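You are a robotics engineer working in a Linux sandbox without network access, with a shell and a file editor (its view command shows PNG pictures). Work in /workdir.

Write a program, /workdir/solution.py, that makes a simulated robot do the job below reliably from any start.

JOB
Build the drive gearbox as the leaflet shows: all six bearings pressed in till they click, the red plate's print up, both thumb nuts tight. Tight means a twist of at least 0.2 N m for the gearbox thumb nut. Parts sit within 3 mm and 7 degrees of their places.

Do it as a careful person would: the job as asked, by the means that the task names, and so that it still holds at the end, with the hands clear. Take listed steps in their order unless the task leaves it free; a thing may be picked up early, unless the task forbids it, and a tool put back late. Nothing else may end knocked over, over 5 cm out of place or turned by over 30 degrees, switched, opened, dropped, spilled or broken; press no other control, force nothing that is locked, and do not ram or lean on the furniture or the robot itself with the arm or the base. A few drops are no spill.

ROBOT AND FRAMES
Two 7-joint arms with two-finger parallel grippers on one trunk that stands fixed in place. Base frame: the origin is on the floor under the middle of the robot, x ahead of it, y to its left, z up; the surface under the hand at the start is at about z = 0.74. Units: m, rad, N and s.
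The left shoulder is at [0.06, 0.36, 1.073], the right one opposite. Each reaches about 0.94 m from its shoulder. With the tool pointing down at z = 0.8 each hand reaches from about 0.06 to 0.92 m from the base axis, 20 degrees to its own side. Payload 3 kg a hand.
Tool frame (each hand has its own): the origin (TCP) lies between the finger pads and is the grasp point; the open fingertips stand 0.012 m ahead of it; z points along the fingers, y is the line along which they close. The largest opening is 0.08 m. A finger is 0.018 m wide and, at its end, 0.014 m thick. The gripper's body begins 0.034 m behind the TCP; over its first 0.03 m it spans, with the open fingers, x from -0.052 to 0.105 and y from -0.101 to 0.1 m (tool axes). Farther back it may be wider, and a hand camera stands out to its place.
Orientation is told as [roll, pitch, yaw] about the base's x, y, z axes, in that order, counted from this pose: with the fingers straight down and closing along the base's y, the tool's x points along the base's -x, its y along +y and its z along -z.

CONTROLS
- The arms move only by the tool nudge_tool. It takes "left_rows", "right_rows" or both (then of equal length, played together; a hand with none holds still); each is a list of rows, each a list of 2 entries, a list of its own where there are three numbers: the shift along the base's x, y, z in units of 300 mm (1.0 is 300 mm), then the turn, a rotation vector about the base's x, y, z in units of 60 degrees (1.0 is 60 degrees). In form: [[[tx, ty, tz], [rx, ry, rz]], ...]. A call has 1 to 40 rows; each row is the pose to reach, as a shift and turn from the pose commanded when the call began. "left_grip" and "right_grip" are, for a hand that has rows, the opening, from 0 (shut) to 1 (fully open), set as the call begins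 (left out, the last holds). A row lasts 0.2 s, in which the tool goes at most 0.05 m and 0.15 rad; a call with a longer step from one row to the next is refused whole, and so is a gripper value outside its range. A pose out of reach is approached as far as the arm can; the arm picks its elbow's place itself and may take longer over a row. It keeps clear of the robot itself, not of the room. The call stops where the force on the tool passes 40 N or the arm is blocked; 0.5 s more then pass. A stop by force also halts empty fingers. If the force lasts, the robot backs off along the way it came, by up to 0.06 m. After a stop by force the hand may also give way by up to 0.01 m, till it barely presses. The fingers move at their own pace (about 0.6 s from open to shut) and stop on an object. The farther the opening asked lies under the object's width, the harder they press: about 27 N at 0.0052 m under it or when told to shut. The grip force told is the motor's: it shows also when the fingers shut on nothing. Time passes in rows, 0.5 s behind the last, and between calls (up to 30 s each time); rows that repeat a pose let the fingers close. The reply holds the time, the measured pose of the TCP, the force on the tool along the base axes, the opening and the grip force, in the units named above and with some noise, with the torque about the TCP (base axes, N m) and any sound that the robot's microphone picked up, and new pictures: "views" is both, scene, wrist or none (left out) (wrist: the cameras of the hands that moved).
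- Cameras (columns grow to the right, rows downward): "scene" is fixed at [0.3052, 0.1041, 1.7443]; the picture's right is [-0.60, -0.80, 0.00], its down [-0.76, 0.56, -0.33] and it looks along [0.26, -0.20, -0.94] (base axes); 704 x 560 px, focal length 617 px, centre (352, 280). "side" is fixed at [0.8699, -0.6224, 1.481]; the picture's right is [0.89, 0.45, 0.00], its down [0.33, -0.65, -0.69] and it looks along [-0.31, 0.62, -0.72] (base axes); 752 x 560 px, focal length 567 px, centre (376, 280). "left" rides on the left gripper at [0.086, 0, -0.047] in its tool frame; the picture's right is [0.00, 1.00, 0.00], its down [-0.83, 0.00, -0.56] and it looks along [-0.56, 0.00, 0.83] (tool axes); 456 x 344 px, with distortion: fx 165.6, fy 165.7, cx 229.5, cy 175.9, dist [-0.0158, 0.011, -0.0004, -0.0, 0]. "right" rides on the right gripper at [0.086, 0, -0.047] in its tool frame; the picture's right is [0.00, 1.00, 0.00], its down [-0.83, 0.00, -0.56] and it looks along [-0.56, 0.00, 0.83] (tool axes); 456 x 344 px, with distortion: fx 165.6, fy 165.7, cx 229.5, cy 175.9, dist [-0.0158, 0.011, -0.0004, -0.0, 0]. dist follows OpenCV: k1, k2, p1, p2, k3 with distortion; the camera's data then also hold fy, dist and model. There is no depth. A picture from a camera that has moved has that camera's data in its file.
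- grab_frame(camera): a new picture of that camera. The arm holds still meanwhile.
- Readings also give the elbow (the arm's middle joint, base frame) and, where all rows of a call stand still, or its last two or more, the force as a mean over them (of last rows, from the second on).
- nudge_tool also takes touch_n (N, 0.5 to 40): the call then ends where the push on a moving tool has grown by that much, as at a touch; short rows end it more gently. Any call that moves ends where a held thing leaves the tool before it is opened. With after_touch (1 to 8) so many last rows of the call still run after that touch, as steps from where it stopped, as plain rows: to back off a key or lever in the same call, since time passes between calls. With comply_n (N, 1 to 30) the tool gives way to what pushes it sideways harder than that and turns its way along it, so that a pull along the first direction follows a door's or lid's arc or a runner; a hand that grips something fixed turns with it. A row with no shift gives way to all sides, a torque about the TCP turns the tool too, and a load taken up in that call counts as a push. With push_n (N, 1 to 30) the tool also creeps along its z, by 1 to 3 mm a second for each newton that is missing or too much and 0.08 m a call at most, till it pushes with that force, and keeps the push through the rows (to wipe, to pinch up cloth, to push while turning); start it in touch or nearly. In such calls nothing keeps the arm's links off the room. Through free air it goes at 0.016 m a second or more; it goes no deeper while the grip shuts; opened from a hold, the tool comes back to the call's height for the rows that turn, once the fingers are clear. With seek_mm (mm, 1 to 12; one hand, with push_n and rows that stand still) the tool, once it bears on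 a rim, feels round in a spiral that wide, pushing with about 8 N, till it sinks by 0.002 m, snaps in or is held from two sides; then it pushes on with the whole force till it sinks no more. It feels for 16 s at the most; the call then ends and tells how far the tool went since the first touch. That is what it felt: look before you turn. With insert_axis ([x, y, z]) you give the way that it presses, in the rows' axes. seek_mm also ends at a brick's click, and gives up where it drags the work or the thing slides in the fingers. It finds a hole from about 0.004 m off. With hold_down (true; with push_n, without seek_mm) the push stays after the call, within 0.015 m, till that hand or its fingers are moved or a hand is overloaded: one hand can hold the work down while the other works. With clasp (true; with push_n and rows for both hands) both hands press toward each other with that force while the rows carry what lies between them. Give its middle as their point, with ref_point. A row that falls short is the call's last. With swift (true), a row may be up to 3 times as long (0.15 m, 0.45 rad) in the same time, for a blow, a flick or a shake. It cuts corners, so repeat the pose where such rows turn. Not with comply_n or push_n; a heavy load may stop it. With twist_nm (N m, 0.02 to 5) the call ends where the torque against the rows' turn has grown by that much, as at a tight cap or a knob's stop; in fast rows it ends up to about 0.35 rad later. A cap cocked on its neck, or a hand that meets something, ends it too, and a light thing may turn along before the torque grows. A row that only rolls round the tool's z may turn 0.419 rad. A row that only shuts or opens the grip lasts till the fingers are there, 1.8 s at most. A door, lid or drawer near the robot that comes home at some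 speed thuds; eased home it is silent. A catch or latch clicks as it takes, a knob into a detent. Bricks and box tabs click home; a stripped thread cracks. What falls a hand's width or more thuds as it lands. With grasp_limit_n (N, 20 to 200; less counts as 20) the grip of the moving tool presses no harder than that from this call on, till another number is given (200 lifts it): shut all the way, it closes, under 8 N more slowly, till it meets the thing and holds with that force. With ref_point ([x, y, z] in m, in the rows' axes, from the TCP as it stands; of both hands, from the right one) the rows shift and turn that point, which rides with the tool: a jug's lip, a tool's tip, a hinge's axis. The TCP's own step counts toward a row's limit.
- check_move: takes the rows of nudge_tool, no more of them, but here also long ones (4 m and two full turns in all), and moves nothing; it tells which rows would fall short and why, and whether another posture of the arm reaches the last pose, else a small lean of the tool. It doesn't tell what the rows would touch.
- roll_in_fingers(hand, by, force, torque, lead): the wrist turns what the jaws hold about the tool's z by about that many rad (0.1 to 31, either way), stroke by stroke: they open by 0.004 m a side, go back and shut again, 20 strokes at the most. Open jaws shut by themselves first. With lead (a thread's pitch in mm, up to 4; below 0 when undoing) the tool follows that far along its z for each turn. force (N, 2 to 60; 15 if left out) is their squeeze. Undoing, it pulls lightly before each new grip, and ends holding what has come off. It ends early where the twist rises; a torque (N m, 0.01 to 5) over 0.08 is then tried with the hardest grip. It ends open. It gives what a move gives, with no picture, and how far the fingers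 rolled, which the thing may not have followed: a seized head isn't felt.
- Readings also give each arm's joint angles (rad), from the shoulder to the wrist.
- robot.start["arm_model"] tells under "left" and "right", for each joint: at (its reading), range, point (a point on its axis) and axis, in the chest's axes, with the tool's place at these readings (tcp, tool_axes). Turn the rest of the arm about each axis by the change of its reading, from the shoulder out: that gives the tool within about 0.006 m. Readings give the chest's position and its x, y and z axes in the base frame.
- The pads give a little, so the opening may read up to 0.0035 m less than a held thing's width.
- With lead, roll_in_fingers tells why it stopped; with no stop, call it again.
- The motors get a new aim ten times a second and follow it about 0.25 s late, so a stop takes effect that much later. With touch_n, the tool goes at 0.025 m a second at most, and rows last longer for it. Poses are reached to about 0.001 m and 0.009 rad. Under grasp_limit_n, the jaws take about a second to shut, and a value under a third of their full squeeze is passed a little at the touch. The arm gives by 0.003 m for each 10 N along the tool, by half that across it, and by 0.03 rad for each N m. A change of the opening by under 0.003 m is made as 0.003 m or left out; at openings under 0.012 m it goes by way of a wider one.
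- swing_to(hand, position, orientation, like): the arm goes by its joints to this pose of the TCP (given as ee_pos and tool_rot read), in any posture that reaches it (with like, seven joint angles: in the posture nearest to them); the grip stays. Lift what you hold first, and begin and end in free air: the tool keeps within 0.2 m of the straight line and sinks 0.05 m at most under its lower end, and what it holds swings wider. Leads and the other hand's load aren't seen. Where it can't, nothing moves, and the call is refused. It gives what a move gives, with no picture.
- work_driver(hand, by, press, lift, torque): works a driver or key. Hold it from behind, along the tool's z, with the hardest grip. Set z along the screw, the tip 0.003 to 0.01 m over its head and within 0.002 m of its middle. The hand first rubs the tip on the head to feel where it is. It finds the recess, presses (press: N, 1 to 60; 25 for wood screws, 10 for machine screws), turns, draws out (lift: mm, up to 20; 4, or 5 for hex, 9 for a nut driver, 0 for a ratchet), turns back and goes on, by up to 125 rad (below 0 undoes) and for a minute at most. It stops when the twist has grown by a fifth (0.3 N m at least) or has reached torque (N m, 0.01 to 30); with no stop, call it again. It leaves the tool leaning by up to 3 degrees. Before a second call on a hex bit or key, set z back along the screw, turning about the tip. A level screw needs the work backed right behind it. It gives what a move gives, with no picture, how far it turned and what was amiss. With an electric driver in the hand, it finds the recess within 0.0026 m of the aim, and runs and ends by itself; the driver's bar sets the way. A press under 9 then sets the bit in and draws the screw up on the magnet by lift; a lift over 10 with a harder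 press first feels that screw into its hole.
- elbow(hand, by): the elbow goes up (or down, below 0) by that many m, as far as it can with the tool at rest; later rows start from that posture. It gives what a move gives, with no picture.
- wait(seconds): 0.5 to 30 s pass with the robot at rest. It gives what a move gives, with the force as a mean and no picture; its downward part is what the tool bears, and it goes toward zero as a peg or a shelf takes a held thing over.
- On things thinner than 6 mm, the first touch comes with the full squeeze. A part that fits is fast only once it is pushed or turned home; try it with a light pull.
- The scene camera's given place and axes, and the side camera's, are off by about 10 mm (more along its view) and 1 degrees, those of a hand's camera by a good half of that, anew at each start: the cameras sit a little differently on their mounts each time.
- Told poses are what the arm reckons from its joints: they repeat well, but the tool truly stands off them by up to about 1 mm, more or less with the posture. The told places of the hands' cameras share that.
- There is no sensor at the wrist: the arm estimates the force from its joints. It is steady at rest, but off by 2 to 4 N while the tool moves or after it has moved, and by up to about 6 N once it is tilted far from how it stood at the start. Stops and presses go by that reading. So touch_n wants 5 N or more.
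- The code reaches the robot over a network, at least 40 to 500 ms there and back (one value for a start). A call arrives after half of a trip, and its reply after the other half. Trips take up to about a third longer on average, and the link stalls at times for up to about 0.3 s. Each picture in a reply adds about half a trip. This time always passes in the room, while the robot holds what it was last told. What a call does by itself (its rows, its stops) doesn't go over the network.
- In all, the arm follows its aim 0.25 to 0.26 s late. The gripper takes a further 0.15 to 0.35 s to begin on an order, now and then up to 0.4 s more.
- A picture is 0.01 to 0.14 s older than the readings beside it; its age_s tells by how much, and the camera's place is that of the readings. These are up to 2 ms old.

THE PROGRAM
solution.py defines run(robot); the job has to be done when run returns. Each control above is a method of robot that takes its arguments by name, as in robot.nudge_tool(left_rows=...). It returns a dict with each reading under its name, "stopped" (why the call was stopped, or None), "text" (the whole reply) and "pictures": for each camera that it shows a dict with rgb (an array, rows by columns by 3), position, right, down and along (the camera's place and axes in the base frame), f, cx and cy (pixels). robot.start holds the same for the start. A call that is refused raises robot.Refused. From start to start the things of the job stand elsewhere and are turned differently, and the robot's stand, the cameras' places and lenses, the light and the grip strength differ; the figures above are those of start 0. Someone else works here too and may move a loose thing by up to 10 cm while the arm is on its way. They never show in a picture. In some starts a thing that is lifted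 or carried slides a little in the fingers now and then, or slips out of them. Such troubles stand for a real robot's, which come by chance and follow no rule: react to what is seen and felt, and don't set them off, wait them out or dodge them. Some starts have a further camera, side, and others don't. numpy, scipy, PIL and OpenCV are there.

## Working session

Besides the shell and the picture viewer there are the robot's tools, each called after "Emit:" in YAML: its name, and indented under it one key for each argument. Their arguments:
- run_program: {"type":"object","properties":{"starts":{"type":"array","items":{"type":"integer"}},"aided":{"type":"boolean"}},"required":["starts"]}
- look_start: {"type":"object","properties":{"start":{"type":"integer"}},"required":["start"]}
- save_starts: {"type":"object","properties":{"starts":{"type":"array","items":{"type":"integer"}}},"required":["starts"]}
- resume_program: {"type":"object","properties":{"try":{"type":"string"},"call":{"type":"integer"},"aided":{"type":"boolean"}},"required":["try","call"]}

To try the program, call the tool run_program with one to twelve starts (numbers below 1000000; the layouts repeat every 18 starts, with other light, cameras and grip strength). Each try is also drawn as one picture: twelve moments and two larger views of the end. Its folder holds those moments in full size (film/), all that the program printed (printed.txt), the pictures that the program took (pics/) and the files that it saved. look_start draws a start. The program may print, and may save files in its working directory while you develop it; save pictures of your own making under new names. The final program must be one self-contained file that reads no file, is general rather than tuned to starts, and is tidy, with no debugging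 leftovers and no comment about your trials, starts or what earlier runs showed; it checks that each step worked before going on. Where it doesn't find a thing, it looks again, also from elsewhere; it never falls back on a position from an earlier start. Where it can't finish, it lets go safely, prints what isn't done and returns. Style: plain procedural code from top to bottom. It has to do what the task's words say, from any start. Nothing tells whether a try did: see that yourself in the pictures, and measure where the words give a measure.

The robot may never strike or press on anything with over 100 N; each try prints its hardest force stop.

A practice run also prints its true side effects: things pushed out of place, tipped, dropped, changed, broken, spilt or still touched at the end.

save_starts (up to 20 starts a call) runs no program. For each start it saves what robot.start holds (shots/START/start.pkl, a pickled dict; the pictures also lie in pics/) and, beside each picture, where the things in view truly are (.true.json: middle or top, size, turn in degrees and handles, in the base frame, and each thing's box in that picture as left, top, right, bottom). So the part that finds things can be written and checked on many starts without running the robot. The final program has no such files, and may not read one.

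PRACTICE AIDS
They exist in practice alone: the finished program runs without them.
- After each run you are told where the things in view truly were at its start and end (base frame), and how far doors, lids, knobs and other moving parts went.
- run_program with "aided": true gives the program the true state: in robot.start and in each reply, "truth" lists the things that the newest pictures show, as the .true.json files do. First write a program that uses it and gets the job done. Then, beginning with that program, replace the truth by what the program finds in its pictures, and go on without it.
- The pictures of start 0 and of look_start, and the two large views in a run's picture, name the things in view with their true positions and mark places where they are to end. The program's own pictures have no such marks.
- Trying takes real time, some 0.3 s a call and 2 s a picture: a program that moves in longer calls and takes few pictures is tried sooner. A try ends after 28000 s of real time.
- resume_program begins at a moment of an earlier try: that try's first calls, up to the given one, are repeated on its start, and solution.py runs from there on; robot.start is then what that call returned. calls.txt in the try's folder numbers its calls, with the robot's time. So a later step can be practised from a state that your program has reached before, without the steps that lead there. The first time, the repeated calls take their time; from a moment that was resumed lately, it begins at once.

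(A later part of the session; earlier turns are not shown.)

```bash
cd /workdir; cat src/f_handle.py src/f_strays.py src/g_run.py
```

```text
# ---------------------------------------------------------------- handling the parts

FREE_TURNS = 5.6 * 2 * np.pi   # how far a nut runs before it comes near the plate
SEARCH = [(0, 0)] + [(radius * MM * np.cos(angle), radius * MM * np.sin(angle))
                     for radius, first in ((1.0, 0), (1.8, 30)) for angle in np.radians(first + np.array([0, 180, 60, 240, 120, 300]))]


def forget(job, part):
    """Takes a part off the list, and keeps in mind where to look for it."""
    job.parts = [other for other in job.parts if other is not part]
    if part.score > 0.75:
        job.lost[part.kind] = part.pose


def look_at(job, grasp):
    """Measures a loose part from above; returns whether the grasp still fits it."""
    part, hand = grasp.part, grasp.hand
    kit = KIT[part.kind]
    travel(job, hand, at_height(grasp.pose, max(0.83, part.pose[2] + kit.height + 0.047)), kit.width + 10 * MM)
    view = hand_view(job, hand)
    if part.kind == 'plate':
        pose, score = find_slab(view, 'plate', part.pose, 0.02)
        pose, contrast = align(view, kit.shape, pose, [6 * MM, 6 * MM, 8 * MM, 0.01])
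        pose[3] = part.pose[3] + wrapped(pose[3] - part.pose[3])
        score, kind = min(score + 0.1, 6 * contrast), 'plate'
    else:
        guesses = {part.kind: part.pose}
        if 'shaft' in part.kind and part.score < SURE:   # from afar the two kinds look alike
            guesses = {'short shaft': at_height(part.pose, TABLE), 'long shaft': at_height(part.pose, RACK)}
        pose, score, kind = max((find_part(view, kind, guess, 0.012) + (kind,) for kind, guess in guesses.items()),
                                key=lambda found: found[1])
    if score < (0.68 if 'shaft' in kind and part.score < SURE else 0.62):
        forget(job, part)
        job.misses.append(part)
        raise Setback(f'no {part.kind} where it was seen')
    fits = kind == part.kind and np.hypot(*(pose - part.pose)[:2]) < 6 * MM and abs(pose[3] - part.pose[3]) < 0.1
    part.kind, part.pose, part.score = kind, pose, SURE
    return fits


def grip_at(job, hand, pose, kind, expected, slack=3 * MM):
    """Sinks the open fingers to the pose and shuts them on a part; returns its width."""
    settle(job, hand, at_height(pose, pose[2] + 3 * MM), MM, NEAR / 2)
    move(job, hand, (at_height(job.aim[hand], job.aim[hand][2] + pose[2] - where(job, hand)[2]), SLOW))
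    width = set_fingers(job, hand, 0)
    if abs(width - expected) > slack:
        set_fingers(job, hand, max(width, expected) + 9 * MM)
        raise Setback(f'the {kind} is not between the fingers')
    return width


def take(job, grasp):
    """Grips the part, which has just been looked at."""
    part, hand = grasp.part, grasp.hand
    kit = KIT[part.kind]
    pose = tool_for(grasp.offset, part.pose, grasp.pose[4])
    forget(job, part)
    move(job, hand, (at_height(pose, job.aim[hand][2] - 5 * MM), CARRY),
         (at_height(pose, part.pose[2] + kit.height + TIPS + 8 * MM), CARRY / 2))
    width = grip_at(job, hand, pose, part.kind, kit.width)
    here = where(job, hand)
    offset = np.r_[(part.pose[:3] - here[:3]) @ about_z(here[3]), part.pose[3] - here[3]]
    offset[1] = grasp.offset[1]
    if part.kind == 'plate':   # the web between its holes centres the plate between the fingers
        offset[[0, 3]] = grasp.offset[[0, 3]]
    job.held = SimpleNamespace(kind=part.kind, offset=offset, body=placed(body_of(part.kind), offset),
                               axis=np.array([0, 0, 1]), pitch=pose[4], width=width)


def check_grip(job):
    if abs(job.read[job.busy + '_grip_width'] - job.held.width) > 3 * MM:
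        raise Setback(f'the {job.held.kind} slipped in the fingers')


def part_with(job):
    """Notes that the part that was held is now on its own, somewhere near the hand."""
    job.lost[job.held.kind] = job.aim[job.busy]
    job.held = None


def let_go(job):
    """Opens the fingers a little, and rises clear."""
    hand, here = job.busy, where(job, job.busy)
    top = held_points(job, here)[:, 2].max()
    move(job, hand, (at_height(job.aim[hand], here[2]), NEAR), opening=job.held.width + 9 * MM, rest=3)
    part_with(job)
    move(job, hand, (at_height(job.aim[hand], max(top + TIPS, here[2]) + 6 * MM), NEAR))


def put_down(job, pitch):
    """Lays the held part down on a free place of the table, with the hand at this pitch; returns its pose."""
    hand, points = job.busy, obstacles(job)
    move(job, hand, (lifted(job, job.aim[hand], points, job.held.width, 6 * MM), NEAR))
    pose = free_place(job, pitch)
    over = at_height(pose, pose[2] + 0.022)
    if abs(pitch - job.aim[hand][4]) > 0.1:
        travel(job, hand, lifted(job, tool(over, over[3]), points, job.held.width, 10 * MM))
    travel(job, hand, over, margin=10 * MM if abs(pitch) < 0.7 else 5 * MM)
    feel_down(job, hand, max(pose[2] - 2 * MM, lowest_height(pitch) - MM))
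    place = at_height(held_pose(job, where(job, hand)), TABLE)
    let_go(job)
    return place


def fetch(job, step):
    """Brings a part that can't go straight to its place to where it can."""
    grasp = choose_fetch(job, step)
    if look_at(job, grasp):
        take(job, grasp)
        place = put_down(job, job.held.pitch)
        job.parts.append(SimpleNamespace(kind=step.kind, pose=place, score=SURE))


def stand_off(job, step, yaw):
    """A pose beside the gearbox, with the held part over the table and its place in the camera's sight."""
    hand, points, options = job.busy, obstacles(job), []
    half_width = KIT[step.kind].shape[:, 3:5].sum(axis=1).max()
    for side in (-1, 1):
        aside = about_z(job.base[3]) @ [0, side * (half_width + 0.046) - step.at[1], 0]
        place = np.r_[spot_of(job, step, step.entry + 5 * MM)[:3] + aside, yaw + job.held.offset[3]]
        low = tool_for(job.held.offset, place, 0)
        pose = lifted(job, low, points, job.held.width, 6 * MM)
        behind = -(aside @ about_z(yaw))[0] / np.linalg.norm(aside)
        options.append((np.hypot(*(pose - job.aim[hand])[:2]) + 3 * (pose[2] - low[2]) + max(behind - 0.3, 0)
                        + 20 * max(0.01 - spare_reach(hand, pose), 0), pose))
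    return min(options, key=lambda option: option[0])[1]


def aim_at(job, step):
    """Looks at the gearbox past the held part, and returns the part's pose over its place."""
    hand, held = job.busy, job.held
    view = hand_view(job, hand)
    check_grip(job)
    if 'shaft' not in held.kind and held.kind != 'plate':   # it may have slid down in the fingers
        pose = held_pose(job, where(job, hand))
        seen, contrast = align(view, KIT[held.kind].shape, pose - [0, 0, 2 * MM, 0], [0, 0, 5 * MM, 0])
        if contrast > 0.08 and seen[2] < pose[2] - 1.5 * MM:
            held.offset[2] += seen[2] - pose[2]
            held.body[:, 2] += seen[2] - pose[2]
    if not fit_base(job, view):
        job.base_known = False
        raise Setback('the base is not where it was')
    target = spot_of(job, step, step.entry)
    shaft = next((done for done in job.done if done.spot == step.spot and 'shaft' in done.kind), None)
    if shaft:
        foot = np.r_[placed(shaft.at + [0, 0, shaft.seat], job.base), 0]
        tip, contrast = align(view, KIT[shaft.kind].shape[2:], foot, [1.5 * MM, 1.5 * MM, 0, 0])
        if contrast > 0.1 and np.hypot(*(tip - foot)[:2]) < 2 * MM:
            target[:2] = tip[:2]
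    return target


def enter(job, step, target, yaw):
    """Gets the held part's foot past the rim or the tip at the entry of its place."""
    hand, offset = job.busy, job.held.offset
    twist = wrapped(target[3] - yaw - offset[3]) if step.kind == 'plate' else 0
    target = np.r_[target[:3], yaw + offset[3] + twist]
    pose = tool_for(offset, target, 0)
    depth = min(5.5 * MM, step.entry - step.release + 1.5 * MM)
    within = (0.35 if 'stud' in step.spot or step.kind == 'plate' else 0.6) * MM
    entered = pose[2] - depth + (2.2 * MM if depth > 4 * MM else 5.5 * MM)
    travel(job, hand, at_height(pose, pose[2] + HEADROOM), margin=4 * MM)
    start = feel_down(job, hand, pose[2] + 4 * MM)
    start += 2 * MM * (start > pose[2] + 5.5 * MM)
    for shift in SEARCH if step.kind in ('bearing', 'plate') else SEARCH[:2]:
        settle(job, hand, at_height(pose, start) + np.r_[about_z(pose[3])[:2, :2] @ shift, 0, 0, 0, 0], within, NEAR / 2)
        z = feel_down(job, hand, pose[2] - depth)
        if z > entered and step.kind not in ('bearing', 'plate'):
            move(job, hand, push_n=6, seek_mm=4, rest=2)
            job.aim[hand] = where(job, hand)
            z = job.aim[hand][2]
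        check_grip(job)
        if z < entered:
            return True
        start = z + 2 * MM
        move(job, hand, (at_height(job.aim[hand], start), NEAR / 2))
    return False


def slide_home(job, step):
    """Lowers the entered part to where it is let go, turning it where a hexagon holds it up."""
    hand = job.busy
    lift = TABLE - job.held.offset[2]
    bottom = step.release - (1.5 * MM if step.release == step.seat else 0)
    yaw = job.aim[hand][3]
    for attempt in range(20):
        foot = feel_down(job, hand, lift + bottom) - lift
        check_grip(job)
        on_shoulder = is_hexagonal(step.kind) and foot > SHOULDER - 4 * MM
        if foot < step.release + 2.5 * MM or (attempt > 2 and not on_shoulder):
            break
        pose = tool([*job.aim[hand][:2], lift + foot - 2.5 * MM], yaw)
        if attempt < 3:
            turn = np.array([0, 0, 0, SWEEP if on_shoulder else 0.05, 0, 0])
            move(job, hand, *[(pose + way * turn, SLOW) for way in (0, 1, -1)], turn_rate=0.4)
            move(job, hand, (pose, SLOW))
        else:
            # The shaft turns along, so the gear is lifted off it for each small turn.
            pose = at_height(job.aim[hand], lift + foot + 2 * MM)
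            move(job, hand, (pose, NEAR / 2), (tool(pose, yaw + SWEEP * (attempt - 11) / 8), NEAR))
    return foot < max(step.release + 3 * MM, min(step.entry, SHOULDER if is_hexagonal(step.kind) else 1) - 4 * MM)


def press_bearing(job, step):
    """Presses the bearing that lies in its hole till it clicks."""
    hand = job.busy
    top = TABLE + step.seat + KIT['bearing'].height + TIPS
    pose = tool(spot_of(job, step, top - TABLE), job.aim[hand][3])
    move(job, hand, (at_height(pose, max(job.aim[hand][2], top + 12 * MM)), NEAR))
    set_fingers(job, hand, 0 if step.seat < 0.02 else 14 * MM)
    settle(job, hand, at_height(pose, top + 9 * MM), MM)
    z = feel_down(job, hand, top - 2 * MM)
    for depth in (10, 12.5, 15, 17, 19):
        if 'snap' in job.heard or z > top + 4 * MM or job.read[hand + '_contact_force'][2] > 35:
            break
        move(job, hand, (at_height(job.aim[hand], where(job, hand)[2] - depth * MM), SLOW), rest=2, touch_n=40)
    move(job, hand, (at_height(job.aim[hand], z + 5 * MM), NEAR / 2))
    if 'snap' not in job.heard:
        job.unheard += z < top + 2 * MM
        if job.unheard < 3:
            raise Setback(f'the bearing at {step.spot} did not click')
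        print(f'Not sure: the bearing at {step.spot} is down, but no click was heard.')


def tighten(job, step):
    """Turns the nut down its stud stroke by stroke, and on till the fingers slip round it."""
    hand, width = job.busy, KIT['nut'].width
    axis, points = at_height(job.aim[hand], TABLE + step.seat + 19 * MM), obstacles(job)
    yaws = yaws_at(hand, axis, 49)
    nearest = abs(yaws - axis[3]).argmin()
    runs, _ = ndimage.label([k == nearest or clearance(points, tool(axis, yaw), width + 8 * MM) > MM
                             for k, yaw in enumerate(yaws)])
    least, greatest = yaws[runs == runs[nearest]][[0, -1]]
    idle, loaded = [], []

    def turn(by, speed):
        pose = job.aim[hand] - [0, 0, 2 * MM * (job.turned < 2 * np.pi), 0, 0, 0]
        move(job, hand, (pose, NEAR / 2), (pose - [0, 0, 0, by, 0, 0], NEAR), turn_rate=speed)
        if abs(job.read[hand + '_grip_width'] - width) > 3 * MM:
            raise Setback('the nut is not between the fingers')
        job.turned += by
        return job.read[hand + '_wrist_torque'][2]

    def regrip(yaw):
        move(job, hand, (where(job, hand), NEAR), opening=width + 8 * MM, rest=2)
        idle.append(job.read[hand + '_wrist_torque'][2])
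        move(job, hand, (tool(axis, job.aim[hand][3]), NEAR), (tool(axis, yaw), NEAR), turn_rate=2.0)
        move(job, hand, opening=0)

    while job.turned < FREE_TURNS - 0.01 or not idle:
        idle.append(turn(np.clip(job.aim[hand][3] - least, 0, max(FREE_TURNS - job.turned, 0)), 2.0))
        regrip(greatest)
    for stroke in range(24):
        loaded += [turn(min(0.45, (greatest - least) / 2), 0.5) for _ in range(2)]
        if stroke > 6 and np.mean(loaded[-8:]) - np.mean(idle) > 0.11:
            break
        regrip(max(greatest - np.pi / 2 * (stroke % 2 == 0), min(least + 0.9, greatest)))
    else:
        raise Setback(f'the nut at {step.spot} does not get tight')
    move(job, hand, (where(job, hand), NEAR), opening=width + 8 * MM, rest=2)
    move(job, hand, (at_height(job.aim[hand], axis[2] + 12 * MM), NEAR))


def is_seated(job, step):
    """Looks whether the part that was let go over its seat has sunk down to it."""
    rise(job, TABLE + step.entry + 0.047)
    view = hand_view(job, job.busy)
    others = shifted(built_solids(job), -step.at - [0, 0, step.seat])
    seat = spot_of(job, step, step.seat)
    pose, contrast = align(view, KIT[step.kind].shape, seat + [0, 0, 3 * MM, 0], [0, 0, 8 * MM, 0], others)
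    return contrast > 0.03 and abs(pose[2] - seat[2]) < (2 if step.kind == 'plate' else 4.5) * MM


def finish(job, step):
    """Makes fast the part that sits in its place, and counts the step as done."""
    if step.kind == 'bearing':
        press_bearing(job, step)
    if step.kind == 'nut':
        tighten(job, step)
    job.done.append(step)
    job.lost.pop(step.kind, None)
    job.setbacks = job.unheard = 0
    rise(job)


def install(job, step):
    """Takes a part for this step of the leaflet and puts it in its place."""
    choice = choose(job, step)
    if not choice:
        return fetch(job, step)
    grasp, yaw = choice
    if not look_at(job, grasp):
        return
    take(job, grasp)
    job.heard, job.turned = '', 0.0
    for _ in range(2):
        travel(job, grasp.hand, stand_off(job, step, yaw))
        if enter(job, step, aim_at(job, step), yaw):
            break
    else:
        raise Setback(f'the {step.kind} does not go on at {step.spot}')
    if not slide_home(job, step):
        raise Setback(f'the {step.kind} does not slide home at {step.spot}')
    if step.kind == 'nut':
        part_with(job)
    else:
        let_go(job)
    if step.release > step.seat + 10 * MM and not is_seated(job, step):
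        raise Setback(f'the {step.kind} is not seen on its seat')
    finish(job, step)


# ---------------------------------------------------------------- parts that have gone astray

def look_round(job, middle, z):
    """Pictures of a place from four sides."""
    hand = nearest_hand(job, [*middle[:2], z])
    pose, home = tool([*middle[:2], z], 0), np.array([0.55, 0.25 * SIDES[hand]])
    while spare_reach(hand, pose) < 0.02:
        pose[:2] += 0.03 * (home - pose[:2])
    yaws, views = yaws_at(hand, pose, 9)[1::2], []
    for yaw in yaws[::1 if job.aim[hand][3] < yaws.mean() else -1]:
        travel(job, hand, lifted(job, tool(pose, yaw), obstacles(job), 0, 10 * MM), opening=0)
        views.append(hand_view(job, hand))
        if np.hypot(*(pose[:2] - job.base[:2])) < 0.1:
            fit_base(job, views[-1], 4 * MM)
    return views


def look_for(job, kind, middle, least):
    """The lie of a part of this kind near a place, if it scores at least that much; else None."""
    step, z = next_step(job, kind), 0.865
    for half in (0.12, 0.012):
        views = look_round(job, middle, z)
        middle, axes, score = find_lie(views, kind, known_things(job), middle, half, spot_of(job, step, step.seat))
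        if score < least:
            return None
        z = max(middle[2] + 0.075, middle[2] + KIT[kind].height / 2 + 0.04) + 0.03 * (kind == 'plate')
    return middle, axes


def resume(job, step, foot):
    """Finishes a step whose part was found in its place."""
    if step.kind in ('bearing', 'nut'):
        ways = [(cost, hand, yaw) for hand in job.calibrated for yaw, cost in approaches(job, step, hand)]
        if not ways:
            raise Setback(f'no hand can get at the {step.kind} at {step.spot}')
        _, hand, yaw = min(ways)
        kit, place = KIT[step.kind], spot_of(job, step, 0)
        travel(job, hand, tool([*place[:2], 0.84], yaw), kit.width + 9 * MM)
        job.lost[step.kind] = place
        move(job, hand, (tool([*place[:2], foot + kit.height + TIPS + 10 * MM], yaw), NEAR))
        if step.kind == 'nut':
            grip_at(job, hand, tool([*place[:2], foot + kit.hold], yaw), 'nut', kit.width)
    finish(job, step)


def rescue(job, kind, middle, axes):
    """Picks up a part that lies anyhow, and puts it on the table: upright, or so that it can be set upright next."""
    grasp = choose_rescue(job, kind, middle, axes)
    hand, pose = grasp.hand, grasp.pose
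    clear = max(grasp.body[:, 2].max() + 0.03, pose[2] + 0.02)
    travel(job, hand, at_height(pose, max(clear, 0.85)), grasp.width + 9 * MM)
    move(job, hand, (at_height(pose, clear - 8 * MM), NEAR * 2))
    width = grip_at(job, hand, pose, kind, grasp.width, 5.5 * MM)
    here = where(job, hand)
    offset = np.r_[np.zeros(3), np.arctan2(axes[1, 0], axes[0, 0]) - here[3]]
    job.held = SimpleNamespace(kind=kind, offset=offset, body=(grasp.body - here[:3]) @ about_z(here[3]),
                               axis=grasp.axis @ about_z(here[3]), pitch=pose[4], width=width)
    put_down(job, grasp.final)
    rise(job, 0.86)


def retrieve(job, kind, middle, axes):
    """Does with a part that was found what its lie calls for."""
    kit, step = KIT[kind], LEAFLET[len(job.done)]
    job.lost[kind] = middle
    body = middle + (body_of(kind) - [0, 0, kit.height / 2]) @ axes.T
    itself = (cKDTree(body[:, :2]).query(job.clutter[:, :2])[0] < 0.012) & (job.clutter[:, 2] < TABLE + 0.015)
    job.clutter = job.clutter[~itself]
    up = axes[2, 2] if kind in ONE_WAY_UP else abs(axes[2, 2])
    upright = up > np.cos(np.radians(4 if kind == 'plate' else 10))
    pose = np.r_[middle - [0, 0, kit.height / 2], np.arctan2(axes[1, 0], axes[0, 0]) * (kind == 'plate')]
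    seat = spot_of(job, step, step.release if kind == 'nut' else step.seat)
    ground = min([TABLE, {'long shaft': RACK, 'plate': STAND}.get(kind, TABLE)], key=lambda z: abs(z - pose[2]))
    if upright and kind == step.kind and np.hypot(*(pose - seat)[:2]) < 3.5 * MM and pose[2] < seat[2] + 4 * MM:
        resume(job, step, pose[2])
    elif upright and pose[2] < ground + 3.5 * MM and not covers(KIT['base'].shape, job.base, middle, 0):
        job.parts.append(SimpleNamespace(kind=kind, pose=at_height(pose, ground), score=SURE))
    else:
        rescue(job, kind, middle, axes)


def search(job, kind):
    """Looks for a part that is lacking: where it was last, then in the scene picture, then all over the table."""
    last = job.lost.pop(kind, None)
    lie = last is not None and look_for(job, kind, last, 0.56)
    if not lie:
        survey(job)
    places = list(np.mgrid[0.42:0.85:0.19, -0.38:0.5:0.2].reshape(2, -1).T)
    places.sort(key=lambda place: np.hypot(*(place - (job.base if last is None else last)[:2])))
    while not lie and lacking(job, kind) > 0:
        if not places:
            job.setbacks += 10
            raise Setback(f'no {kind} is to be seen')
        lie = look_for(job, kind, places.pop(0), 0.64)
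    if lie:
        retrieve(job, kind, *lie)


# ---------------------------------------------------------------- the job

def recover(job):
    """After a setback: lays down what the hand still holds, and takes the hand up."""
    if job.held and job.read[job.busy + '_grip_width'] < 3 * MM:
        part_with(job)
    if job.held:
        put_down(job, np.clip(job.held.pitch, -0.4, 0.65))
    if job.busy:
        rise(job, 0.86)


def advance(job):
    """Does the next thing that is due."""
    missing = [step.kind for step in LEAFLET if lacking(job, step.kind) > 0]
    doubtful = [part for part in job.parts if part.score < 0.75]
    if not job.surveyed:
        survey(job)
    elif not job.errors['scene'].any():
        get_bearings(job)
    elif not job.base_known:
        find_base(job)
    elif job.lost.keys() & missing:
        search(job, next(kind for kind in missing if kind in job.lost))
    elif doubtful:
        ways = [grasp for hand in job.calibrated for grasp in grasps(job, doubtful[0], hand)]
        doubtful[0].score = 0.75
        if ways:
            look_at(job, min(ways, key=lambda grasp: grasp.cost))
    elif missing:
        search(job, missing[0])
    else:
        install(job, LEAFLET[len(job.done)])


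def run(robot):
    job = SimpleNamespace(
        robot=robot, read=dict(robot.start), heard='', aim={hand: np.zeros(6) for hand in SIDES}, busy=None, held=None,
        errors={'scene': np.zeros(6)}, calibrated=[], landmarks=[], surveyed=False, base=None, base_known=False,
        parts=[], misses=[], lost={}, done=[], turned=0.0, unheard=0, setbacks=0, random=np.random.default_rng(0))
    for hand in SIDES:
        job.aim[hand] = where(job, hand)
    for hand in SIDES:
        job.busy = hand
        park(job)
    tries, upset = [0] * len(LEAFLET), False
    while len(job.done) < len(LEAFLET) and tries[len(job.done)] < 50 and job.setbacks < 25:
        tries[len(job.done)] += 1
        try:
            if upset:
                recover(job)
            upset = False
            advance(job)
        except (Setback, robot.Refused) as setback:
            print(f'Step {len(job.done) + 1}: {setback}.')
            upset, job.setbacks = True, job.setbacks + 1
    for _ in range(3):
        try:
            recover(job)
            park(job)
        except (Setback, robot.Refused) as setback:
            print(f'While clearing the hands: {setback}.')
    for step in LEAFLET[len(job.done):]:
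        print(f'Not done: {step.kind} at {step.spot}.')
```

```bash
cd /workdir; cat src/b_vision.py src/d_survey.py
```

```text
# ---------------------------------------------------------------- seeing

def as_view(picture, error=np.zeros(6)):
    """A picture with its camera's pose, corrected by a shift and a turn in the camera's axes."""
    u, _, vt = np.linalg.svd(np.array([picture['right'], picture['down'], picture['along']], float).T)
    axes = u @ vt
    return SimpleNamespace(picture=picture, eye=np.array(picture['position']) + axes @ error[:3],
                           axes=axes @ Rotation.from_rotvec(error[3:]).as_matrix(), tones=None, edges=None,
                           hand=np.zeros(picture['rgb'].shape[:2], np.uint8))


def project(view, points):
    picture = view.picture
    local = (np.asarray(points) - view.eye) @ view.axes
    depth = np.maximum(local[..., 2], MM)
    x, y = local[..., 0] / depth, local[..., 1] / depth
    k1, k2, p1, p2, k3 = picture.get('dist', (0, 0, 0, 0, 0))
    r2 = np.minimum(x * x + y * y, 4)
    radial = 1 + r2 * (k1 + r2 * (k2 + r2 * k3))
    x, y = (x * radial + 2 * p1 * x * y + p2 * (r2 + 2 * x * x),
            y * radial + 2 * p2 * x * y + p1 * (r2 + 2 * y * y))
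    return np.stack([picture['f'] * x + picture['cx'], picture.get('fy', picture['f']) * y + picture['cy']], -1)


def in_picture(view, pixels, margin=2):
    rows, columns = view.picture['rgb'].shape[:2]
    return np.all((pixels >= margin) & (pixels <= [columns - 1 - margin, rows - 1 - margin]), axis=-1)


def sample(image, pixels, method=cv2.INTER_LINEAR):
    return cv2.remap(image, pixels.astype(np.float32), None, method, borderMode=cv2.BORDER_REPLICATE)


def ramp(value, start, end):
    return np.clip((value - start) / (end - start), 0, 1)


def tones(view):
    """Log brightness, blueness and greenness of each pixel, less those of the table's wood."""
    if view.tones is None:
        log = np.log(cv2.GaussianBlur(view.picture['rgb'].astype(np.float32), (0, 0), 0.7) + 8)
        red, green, blue = log[..., 0], log[..., 1], log[..., 2]
        image = np.dstack([log.mean(axis=2), blue - red, green - (red + blue) / 2])
        some = image[::3, ::3].reshape(-1, 3)
        wood = np.array([0, -0.62, 0.1])
        for spread in (0.3, 0.15, 0.1):
            near = np.hypot(some[:, 1] - wood[1], 3 * (some[:, 2] - wood[2])) < spread
            wood = np.median(some[near], axis=0) if near.any() else wood
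        view.tones = (image - wood).astype(np.float32)
    return view.tones


def colour_maps(some_tones, seen):
    """How much each pixel is of each colour of the kit."""
    bright, blue, green = np.moveaxis(some_tones, 2, 0)
    wood = seen & (abs(blue) < 0.1) & (abs(green) < 0.05)
    bright = bright - (np.median(bright[wood]) if wood.mean() > 0.1 else 0)
    maps = {'green': ramp(green, 0.15, 0.3) * ramp(blue, 0, 0.2),
            'red': ramp(green, -0.16, -0.28) * ramp(blue, -0.05, -0.2),
            'bronze': ramp(blue, -0.08, -0.2) * ramp(green, 0.04, 0.1)}
    maps['blue'] = ramp(blue, 0.58, 0.8) * (1 - maps['green'])
    coloured = np.max(list(maps.values()), axis=0)
    maps['grey'] = ramp(blue, 0.08, 0.3) * (1 - coloured)
    maps['dark'] = np.maximum(maps['grey'] * ramp(bright, -0.1, -0.35), ramp(bright, -0.7, -1.0) * (1 - coloured))
    maps['light'] = maps['grey'] * ramp(bright, -0.6, -0.3)
    maps['thing'] = np.max([coloured, maps['grey'], maps['dark']], axis=0)
    maps = {name: (image * seen).astype(np.float32) for name, image in maps.items()}
    return dict(maps, bright=bright.astype(np.float32), warmth=-blue, seen=seen)


def top_view(view, middle, half, z, step):
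    """The level plane at height z round `middle`, as maps of each colour; rows run along x."""
    x, y = (middle[k] + step * np.arange(-round(half[k] / step), round(half[k] / step) + 1) for k in (0, 1))
    pixels = project(view, np.stack(np.broadcast_arrays(x[:, None], y[None, :], z), -1))
    return dict(colour_maps(sample(tones(view), pixels), in_picture(view, pixels)), x=x, y=y)


def mean_over(image, mask):
    return cv2.filter2D(image, -1, (mask / mask.sum()).astype(np.float32), borderType=cv2.BORDER_REPLICATE)


def match_part(view, kind, middle, half, foot, step=MM):
    """How well an upright part of this kind fits at each place within `half` of `middle`."""
    part = KIT[kind]
    top = foot + part.height
    circles = []
    for row in part.shape[part.shape[:, 6] > part.shape[:, 5]]:
        for z in np.linspace(row[5], row[6], 8):
            scale = (view.eye[2] - top) / (view.eye[2] - foot - z)
            circles.append([*((np.array(middle[:2]) - view.eye[:2]) * (scale - 1)), row[4] * scale])
    circles = np.array(circles)
    margin = int((np.abs(circles[:, :2]).max() + part.radius + 6 * MM) / step) + 1
    x, y = np.mgrid[-margin:margin + 1, -margin:margin + 1] * step
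    radius = np.hypot(x, y)
    off_body = np.min([np.hypot(x - c[0], y - c[1]) - c[2] for c in circles], axis=0)
    maps = top_view(view, middle, [half + margin * step] * 2, top, step)
    if 'shaft' in kind:
        shoulder = circles[15]
        off_shoulder = np.hypot(x - shoulder[0], y - shoulder[1]) - shoulder[2]
        off_journal = np.min([np.hypot(x - c[0], y - c[1]) - c[2] for c in circles[16:]], axis=0)
        around = (off_body > 1.5 * MM) & (np.minimum(off_shoulder, off_journal) < 5 * MM)
        score = (0.6 * mean_over(maps['grey'], radius < 4 * MM)
                 + 0.4 * mean_over(maps['grey'], (off_shoulder < 0) & (off_journal > 0))
                 - mean_over(maps['thing'], around))
    else:
        face = (radius > part.bore + 0.5 * MM) & (radius < part.radius - MM)
        score = (mean_over(maps[part.colour], face)
                 - mean_over(maps['thing'], (off_body > 2 * MM) & (off_body < 5 * MM)))
        score -= 0.3 * (1 - mean_over(maps[part.colour], face & (radius > part.radius - 3 * MM)))
        if part.colour in ('grey', 'dark'):
            rings = (abs(radius - 7 * MM) < MM) | (abs(radius - 13.7 * MM) < MM)
            seal = mean_over(maps['bright'], rings) - mean_over(maps['bright'], abs(radius - 10.4 * MM) < MM)
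            score *= ramp(seal, -0.05, 0.15) if kind == 'bearing' else 1
    inner = slice(margin, -margin)
    return score[inner, inner], maps['x'][inner], maps['y'][inner]


def edges(view):
    """Edge strength across each of eight directions, as eight pictures one under the other."""
    if view.edges is None:
        rgb = cv2.GaussianBlur(view.picture['rgb'].astype(np.float32), (0, 0), 0.6) + 8
        colour = cv2.GaussianBlur(rgb, (0, 0), 1.5)
        colour /= np.linalg.norm(colour, axis=2, keepdims=True)
        level = cv2.GaussianBlur(np.linalg.norm(rgb, axis=2), (0, 0), 6)[..., None]
        slopes = []
        for dx, dy in ((1, 0), (0, 1)):
            slope = cv2.Sobel(rgb, -1, dx, dy, scale=1 / 8) / level
            slopes.append(3 * slope - 2 * colour * np.sum(slope * colour, axis=2, keepdims=True))
        xx, xy, yy = (np.sum(slopes[i] * slopes[j], axis=2) for i, j in ((0, 0), (0, 1), (1, 1)))
        layers = []
        for angle in np.arange(8) * np.pi / 8:
            c, s = float(np.cos(angle)), float(np.sin(angle))
            strength = np.sqrt(np.maximum(c * c * xx + 2 * c * s * xy + s * s * yy, 0))
            layers.append(strength / (strength + 0.12))
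        view.edges = np.vstack(layers)
    return view.edges


def align(view, solids, pose, spread, others=shape()):
    """Moves the pose by up to `spread` till the edges of the solids lie on those of the picture.

    `others` are solids in the same frame that only hide. Returns the pose and how much stronger
    the edges are on the contours than just beside them.
    """
    pose, spread = np.array(pose, float), np.array(spread, float)
    rows = view.picture['rgb'].shape[0]
    free = np.flatnonzero(spread)
    for coarse in (True, False):
        eye = (view.eye - pose[:3]) @ about_z(pose[3])
        points, tangents = contours(solids, eye)
        pixels = project(view, placed(points, pose))
        keep = in_picture(view, pixels, 6) & ~hidden(points, eye, np.vstack([solids, others]))
        keep &= sample(view.hand, pixels[None])[0] == 0
        if keep.sum() < 12:
            return pose, 0.0
        points, tangents, pixels = points[keep], tangents[keep], pixels[keep]
        along = project(view, placed(points + 1e-4 * tangents, pose)) - pixels
        across = np.arctan2(along[:, 0], -along[:, 1])
        layer = np.c_[np.zeros(len(points)), np.round(across * 8 / np.pi) % 8 * rows]
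        rates = np.array([(project(view, placed(points, pose + 1e-5 * np.eye(4)[k])) - pixels) / 1e-5 for k in free])
        pixel_step = 1 / np.percentile(np.linalg.norm(rates, axis=2), 90, axis=1)
        move = np.zeros(len(free))
        for step, counts in ([(1.0, np.minimum(np.ceil(spread[free] / pixel_step), 14))] if coarse else
                             [(size, [2] * len(free)) for size in (0.6, 0.25, 0.1)]):
            ranges = [np.arange(-n, n + 1) * step * size for n, size in zip(counts, pixel_step)]
            tries = move + np.stack(np.meshgrid(*ranges), -1).reshape(-1, len(free))
            method = cv2.INTER_LINEAR if coarse else cv2.INTER_CUBIC
            scores = [sample(edges(view), np.clip(pixels + np.tensordot(some, rates, 1), 0, [1e4, rows - 1]) + layer,
                             method).mean(axis=1) for some in np.array_split(tries, 1 + len(tries) // 2000)]
            move = tries[np.concatenate(scores).argmax()]
        pose[free] += move
    offsets = np.array([0, -3, 3])[:, None, None] * np.c_[np.cos(across), np.sin(across)]
    on, *beside = sample(edges(view), pixels + np.tensordot(move, rates, 1) + offsets + layer).mean(axis=1)
    return pose, float(on - np.mean(beside))


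def find_part(view, kind, guess, within):
    """The pose of an upright part of this kind near the guess, and its score by colour and edges."""
    score, x, y = match_part(view, kind, guess, within, guess[2])
    i, j = np.unravel_index(score.argmax(), score.shape)
    # A glint spoils a gear's colour, but not its edges.
    glint = 'gear' in kind and score[i, j] < 0.55
    start, spread = (guess[:2], 6 * MM) if glint else ((x[i], y[j]), 1.5 * MM)
    pose, contrast = align(view, KIT[kind].shape, [*start, guess[2], 0], [spread, spread, 0, 0])
    return pose, 9 * contrast if glint else float(score[i, j]) + 2 * contrast


def match_outline(image, step, outline, holes=False, margin=0):
    """The cell and the angle at which an outline best covers a map's high values, and its score."""
    reach = int((np.hypot(*outline[2:4]) + outline[4] + 11 * MM) / step) + 1
    x, y = np.mgrid[-reach:reach + 1, -reach:reach + 1] * step
    matches = []
    for angle in np.radians(np.arange(0, 180, 3)):
        u, v = x * np.cos(angle) + y * np.sin(angle), y * np.cos(angle) - x * np.sin(angle)
        off = outside(outline, u + outline[0], v)
        face = (off < -2 * MM) & ~(holes & (abs(u) < 60 * MM) & (abs(v) < 16 * MM))
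        score = mean_over(image, face) - mean_over(image, (off > 4 * MM) & (off < 11 * MM))
        score = score[margin:len(score) - margin, margin:score.shape[1] - margin]
        matches.append((np.add(np.unravel_index(score.argmax(), score.shape), margin), angle, float(score.max())))
    return max(matches, key=lambda match: match[2])


def find_slab(view, kind, guess, within, colours=()):
    """The pose of the base or the plate near the guess, and its score."""
    slab, step = KIT[kind], 2.5 * MM
    outline, margin = slab.shape[0], int(0.115 / step)
    maps = top_view(view, guess, [within + margin * step] * 2, guess[2] + slab.height, step)
    image = np.max([maps[colour] for colour in (slab.colour, *colours)], axis=0)
    (i, j), yaw, score = match_outline(image, step, outline, True, margin)
    middle = [maps['x'][i], maps['y'][j], guess[2]]
    fits = [align(view, slab.shape, [*placed([-outline[0], 0, 0], [*middle, turn]), turn],
                  [7 * MM, 7 * MM, 0, 0.06]) for turn in (yaw, yaw - np.pi)]
    return max(fits, key=lambda fit: fit[1])[0], score


# ---------------------------------------------------------------- finding the things

WORK_MIDDLE, WORK_HALF = (0.62, 0.02), (0.36, 0.52)
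CELL = 2.5 * MM
SURE = 2.0   # the score of a part that was seen from near by


def built_solids(job, kinds=KIT):
    """The base and those of its parts that are of these kinds, in the base's frame."""
    return np.vstack([KIT['base'].shape] + [shifted(KIT[done.kind].shape, done.at + [0, 0, done.seat])
                                            for done in job.done if done.kind in kinds])


def known_things(job, without=None):
    """The gearbox and the loose parts, as pairs of solids and their pose."""
    return [(built_solids(job), at_height(job.base, TABLE))] + [(KIT[part.kind].shape, part.pose)
                                                                 for part in job.parts if part is not without]


def obstacles(job, without=None):
    """Points on the tops of all that stands on the table."""
    return np.vstack([job.clutter] + [placed(tops(solids), pose) for solids, pose in known_things(job, without)])


def lacking(job, kind):
    """How many parts of this kind are still needed and not in sight or in the hand."""
    have = job.parts + ([job.held] if job.held else [])
    return sum(s.kind == kind for s in LEAFLET[len(job.done):]) - sum(part.kind == kind for part in have)


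def next_step(job, kind):
    return next((step for step in LEAFLET[len(job.done):] if step.kind == kind), LEAFLET[len(job.done)])


def spot_of(job, step, height):
    """The pose of the step's part when its foot is at this height over its place."""
    return np.r_[placed(step.at, job.base)[:2], TABLE + height, job.base[3]]


def scan(view, kinds, middle, half):
    """The places in a picture that look like upright parts of these kinds."""
    found, tile = [], max(0.025, 0.08 * (view.eye[2] - TABLE))
    for x in middle[0] + np.arange(tile - half[0], half[0], 2 * tile):
        for y in middle[1] + np.arange(tile - half[1], half[1], 2 * tile):
            for kind in kinds:
                foot = RACK if kind == 'long shaft' else TABLE
                score, xs, ys = match_part(view, kind, (x, y), tile + 3 * MM, foot, 1.25 * MM)
                peaks = (score == cv2.dilate(score, np.ones((11, 11)))) & (score > 0.2)
                found += [SimpleNamespace(kind=kind, pose=np.array([xs[i], ys[j], foot, 0]), score=score[i, j])
                          for i, j in np.argwhere(peaks[1:-1, 1:-1]) + 1]
    return found


def adopt(job, candidates):
    """Takes the likeliest candidates for the parts that are lacking."""
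    for part in candidates:
        part.score -= 0.35 * sum(miss.kind == part.kind and np.hypot(*(part.pose - miss.pose)[:2]) < 0.012
                                 for miss in job.misses)
    for part in sorted(candidates, key=lambda part: -part.score):
        place, margin = part.pose[:3], KIT[part.kind].radius - 3 * MM
        taken = any(covers(KIT[other.kind].shape, other.pose, place, margin) for other in job.parts)
        on_base = covers(KIT['base'].shape, job.base, place, margin)
        if lacking(job, part.kind) > 0 and part.score > 0.25 and not (taken or on_base):
            job.parts.append(part)


def large_things(view, maps, cells):
    """Masks of what is larger than any small part, and of the wooden rack."""
    labels, _ = ndimage.label(maps['thing'] > 0.4)
    spans = [max(side.stop - side.start for side in box) for box in ndimage.find_objects(labels)]
    large = np.array([0, *spans])[labels] * CELL > 0.07
    wood = maps['seen'] & (maps['thing'] < 0.2) & ~ndimage.binary_dilation(large, iterations=3)
    warmth = np.where(wood, maps['warmth'], 0)
    warmth = np.clip(warmth - ndimage.median_filter(warmth, (1, 61)), 0, 0.1)
    outline = shape([0, 0, 68, 15, 4, 0, 29])[0]
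    (i, j), angle, score = match_outline(warmth, CELL, outline)
    middle = cells[i, j] + (view.eye - cells[i, j]) * 0.02 / (view.eye[2] - TABLE)
    x, y, _ = np.moveaxis((cells - middle) @ about_z(angle), -1, 0)
    return large, (outside(outline, x, y) < 2 * MM) & (score > 0.03)


def cell_of(cells, points):
    index = np.round((np.asarray(points)[..., :2] - cells[0, 0, :2]) / CELL).astype(int)
    return tuple(np.moveaxis(np.clip(index, 0, np.array(cells.shape[:2]) - 1), -1, 0))


def find_clutter(job, view, cells, large, rack, maps):
    """Points on the tops of the things that are not known parts of the kit."""
    stand, unseen = np.zeros(large.shape, bool), ~maps['seen']
    small, _ = ndimage.label(ndimage.binary_opening((maps['thing'] > 0.5) & ~large, np.ones((3, 3))))
    for thing in [SimpleNamespace(kind='base', pose=job.base), *job.parts]:
        seen_at = cells + (view.eye - cells) * min(KIT[thing.kind].height, 0.03) / (view.eye[2] - TABLE)
        margin = {'base': 0.022, 'plate': 0.012}.get(thing.kind, 0.004)
        own = covers(KIT[thing.kind].shape, thing.pose, seen_at, margin)
        large = large & ~own
        small[np.isin(small, small[own])] = 0
        stand |= own & (thing.kind == 'plate' and thing.pose[2] > TABLE + 7 * MM)
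    large = ndimage.binary_closing(large, np.ones((3, 3))) | large
    off_table = large & (cells[..., 0] < 0.34)
    sheet = large & ~off_table & ndimage.maximum_filter(ndimage.uniform_filter(1.0 * (large | unseen), 55) > 0.9, 75)
    box = ndimage.binary_erosion(large, iterations=7)
    low = np.select([off_table, box, sheet, large, rack, stand, small > 0, unseen],
                    [0, 0.052, 0.02, 0.012, 0.029, 0.013, 0.014, 0], -1)

    # The largest things are taken to lean back from their near edge, as the leaflet does.
    run = np.zeros(large.shape)
    for row in range(1, len(run)):
        run[row] = (ndimage.maximum_filter1d(run[row - 1], 3) + CELL) * sheet[row]
    rays = view.eye - cells[sheet]
    high = cells[sheet] + rays * (1.73 * run[sheet] / (rays[:, 2] - 1.73 * rays[:, 0]))[:, None] + [0, 0, 0.012]
    flat = (cells + low[..., None] * [0, 0, 1])[::2, ::2][low[::2, ::2] >= 0]
    return np.vstack([flat, high[sheet[cell_of(cells, high)] & (high[:, 2] < 0.95)][::3]])


def find_gearbox(job, view, guess, within):
    """The pose of the base near the guess, going by the plate once that covers it; and its score."""
    plate = next((done for done in job.done if done.kind == 'plate'), None)
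    if plate:
        pose, score = find_slab(view, 'plate', [*guess[:2], TABLE + plate.seat], within)
    else:
        pose, score = find_slab(view, 'base', [*guess[:2], TABLE], within, ('bronze',) * bool(job.done))
    if job.done and np.cos(pose[3] - job.base[3]) < 0:
        pose[:3] = placed([2 * KIT['base'].shape[0, 0], 0, 0], pose)
        pose[3] += np.pi
    return at_height(pose, TABLE), score


def read_scene(job):
    """Finds the base, the loose parts and all else that stands in the way in the scene picture."""
    view = as_view(job.scene, job.errors['scene'])
    base, _ = find_gearbox(job, view, (0.55, -0.04), 0.33)
    if job.base is None or np.hypot(*(base - job.base)[:2]) > 0.01 or abs(np.sin(base[3] - job.base[3])) > 0.1:
        job.base, job.base_known = base, False
    job.parts = [part for part in job.parts if part.score == SURE]
    if lacking(job, 'plate') > 0:
        plate, score = find_slab(view, 'plate', [0.62, -0.04, STAND], 0.3)
        job.parts += [SimpleNamespace(kind='plate', pose=plate, score=score)] * (score > 0.5)

    maps = top_view(view, np.add(WORK_MIDDLE, (0.05, 0)), np.add(WORK_HALF, (0.12, 0.1)), TABLE, CELL)
    cells = np.stack(np.broadcast_arrays(maps['x'][:, None], maps['y'], TABLE), -1)
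    large, rack = large_things(view, maps, cells)
    beside_large = ndimage.binary_dilation(large, iterations=4)
    candidates = scan(view, [kind for kind in KIT if kind != 'plate' and lacking(job, kind) > 0], WORK_MIDDLE, WORK_HALF)
    for part in candidates:
        cell = cell_of(cells, part.pose)
        part.score -= 0.3 * (beside_large[cell] and part.score < 0.8)
        part.score -= 0.25 * {'short shaft': rack[cell], 'long shaft': not rack[cell]}.get(part.kind, 0)
    adopt(job, candidates)
    job.clutter = find_clutter(job, view, cells, large, rack, maps)


def survey(job):
    park(job)
    job.scene = job.robot.grab_frame(camera='scene')['pictures']['scene']
    read_scene(job)
    job.surveyed = True


def camera_error(sightings, point, spread):
    """The camera's error and the point's x, y that best explain the (picture, pixel) sightings."""
    def misses(guess):
        seen = [project(as_view(picture, guess[:6]), [*guess[6:], point[2]]) - pixel for picture, pixel in sightings]
        return np.r_[np.concatenate(seen) / 0.15, guess[:6] / spread]
    fit = least_squares(misses, np.r_[np.zeros(6), point[:2]], x_scale=0.01)
    return fit.x[:6], np.array([*fit.x[6:], point[2]]), abs(fit.fun[:-6]).max() * 0.15


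def calibrate(job, hand):
    """Learns how the hand's camera sits, by looking at one bearing from several sides."""
    def awkwardness(part):
        pose = tool([*part.pose[:2], 0.83], 0)
        others = obstacles(job, part)
        distance = np.hypot(*(others[:, :2] - pose[:2]).T)
        return (max(0.08 - spare_reach(hand, pose), 0) * 100 + (distance[others[:, 2] > 0.82].min(initial=1) < 0.19) * 5
                + max(0.04 - distance.min(), 0) * 100 + (part.kind != 'bearing') * 2 - 5 * part.score
                - spare_reach(hand, pose))

    part = min((part for part in job.parts if part.kind in ('bearing', 'spacer', 'nut')), key=awkwardness)
    lift = np.array([0, 0, KIT[part.kind].height])
    spread = np.array([0.006, 0.006, 0.012, 0.012, 0.012, 0.012])
    top, sightings, middle = part.pose[:3] + lift, [], part.pose[:3]
    yaws = yaws_at(hand, top, 25)[::-SIDES[hand]]
    job.errors[hand], job.surveyed = np.zeros(6), False
    for turn, ahead, aside, z in ((5, 0, 0, 0.92), (4, 0.04, 0, 0.83), (8, 0, 0.07, 0.83), (8, 0, -0.07, 0.83),
                                  (8, 0, 0, 0.83), (15, 0, 0, 0.83), (21, 0, 0, 0.83)):
        travel(job, hand, tool(placed([ahead, aside, 0], [*top[:2], z, yaws[turn]]), yaws[turn]), opening=0.06)
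        view = hand_view(job, hand)
        pose, score = find_part(view, part.kind, top - lift, 0.012 if sightings else 0.03)
        if score < 0.62:
            job.misses.append(part)
            raise Setback(f'no {part.kind} where the scene camera saw one')
        sightings.append((view.picture, project(view, pose[:3] + lift)))
        job.errors[hand], top, worst = camera_error(sightings, top, spread)
    for _ in range(2):
        views = [as_view(picture, job.errors[hand]) for picture, _ in sightings]
        poses = [align(view, KIT[part.kind].shape, [*top - lift, 0], [2 * MM, 2 * MM, 0, 0])[0] for view in views]
        sightings = [(view.picture, project(view, pose[:3] + lift)) for view, pose in zip(views, poses)]
        job.errors[hand], top, worst = camera_error(sightings, top, spread)
    if worst > 0.9:
        job.misses.append(part)
        raise Setback(f"the views of the {hand} hand's camera disagree")
    job.landmarks.append((project(as_view(job.scene, job.errors['scene']), middle + lift), top))
    job.calibrated.append(hand)
    job.surveyed = True


def fit_base(job, view, spread=7 * MM):
    """Measures the base anew in a hand's picture; returns whether it was there."""
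    hiding = built_solids(job)
    if job.held:
        pose = held_pose(job, where(job, job.busy))
        inside = (pose[:3] - job.base[:3]) @ about_z(job.base[3])
        hiding = np.vstack([hiding, shifted(KIT[job.held.kind].shape, inside)])
    hiding = hiding + [0, 0, 0, 0, 0.4 * MM, 0, 0]
    crisp = built_solids(job, ('bearing', 'plate'))
    pose, _ = align(view, crisp, [*job.base[:2], TABLE, job.base[3]], [spread, spread, 0, spread / 0.15], hiding)
    pose, contrast = align(view, crisp, pose, [1.5 * MM, 1.5 * MM, 2 * MM, 0.01], hiding)
    if contrast > 0.1:
        job.base = pose
    return contrast > 0.1


def nearest_hand(job, place):
    return max(job.calibrated, key=lambda hand: min(spare_reach(hand, tool(place, 0)), 0.15) + 0.1 * (hand == job.busy))


def find_base(job):
    """Looks at the whole base from near by, to learn its place and which end is which."""
    hand = nearest_hand(job, job.base)
    yaw = min(yaws_at(hand, job.base), key=lambda yaw: abs(np.cos(yaw - job.base[3])) + 0.1 * abs(yaw))
    travel(job, hand, tool(placed([0.02, 0, 0.13], [*job.base[:3], yaw]), yaw))
    view = hand_view(job, hand)
    job.base, score = find_gearbox(job, view, job.base, 0.03)
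    job.base_known = score > 0.4 and fit_base(job, view)
    if not job.base_known:
        job.surveyed = False
        raise Setback('no base where the scene camera saw it')


def get_bearings(job):
    """Calibrates the hands' cameras, and corrects the scene camera by what they measure."""
    for hand in SIDES:
        if hand not in job.calibrated:
            calibrate(job, hand)
    scene, rough = as_view(job.scene, job.errors['scene']), job.base
    find_base(job)
    ends = np.array([[-0.0877, 0, 0.014], [0.0923, 0, 0.014]])
    seen = project(scene, placed(ends[::1 if np.cos(rough[3] - job.base[3]) > 0 else -1], rough))
    pixels, points = map(np.array, zip(*job.landmarks, *zip(seen, placed(ends, job.base))))
    job.errors['scene'] = least_squares(
        lambda error: np.r_[(project(as_view(job.scene, error), points) - pixels).ravel(), error / 0.015],
        np.zeros(6), x_scale=0.01, loss='soft_l1').x
    read_scene(job)
```

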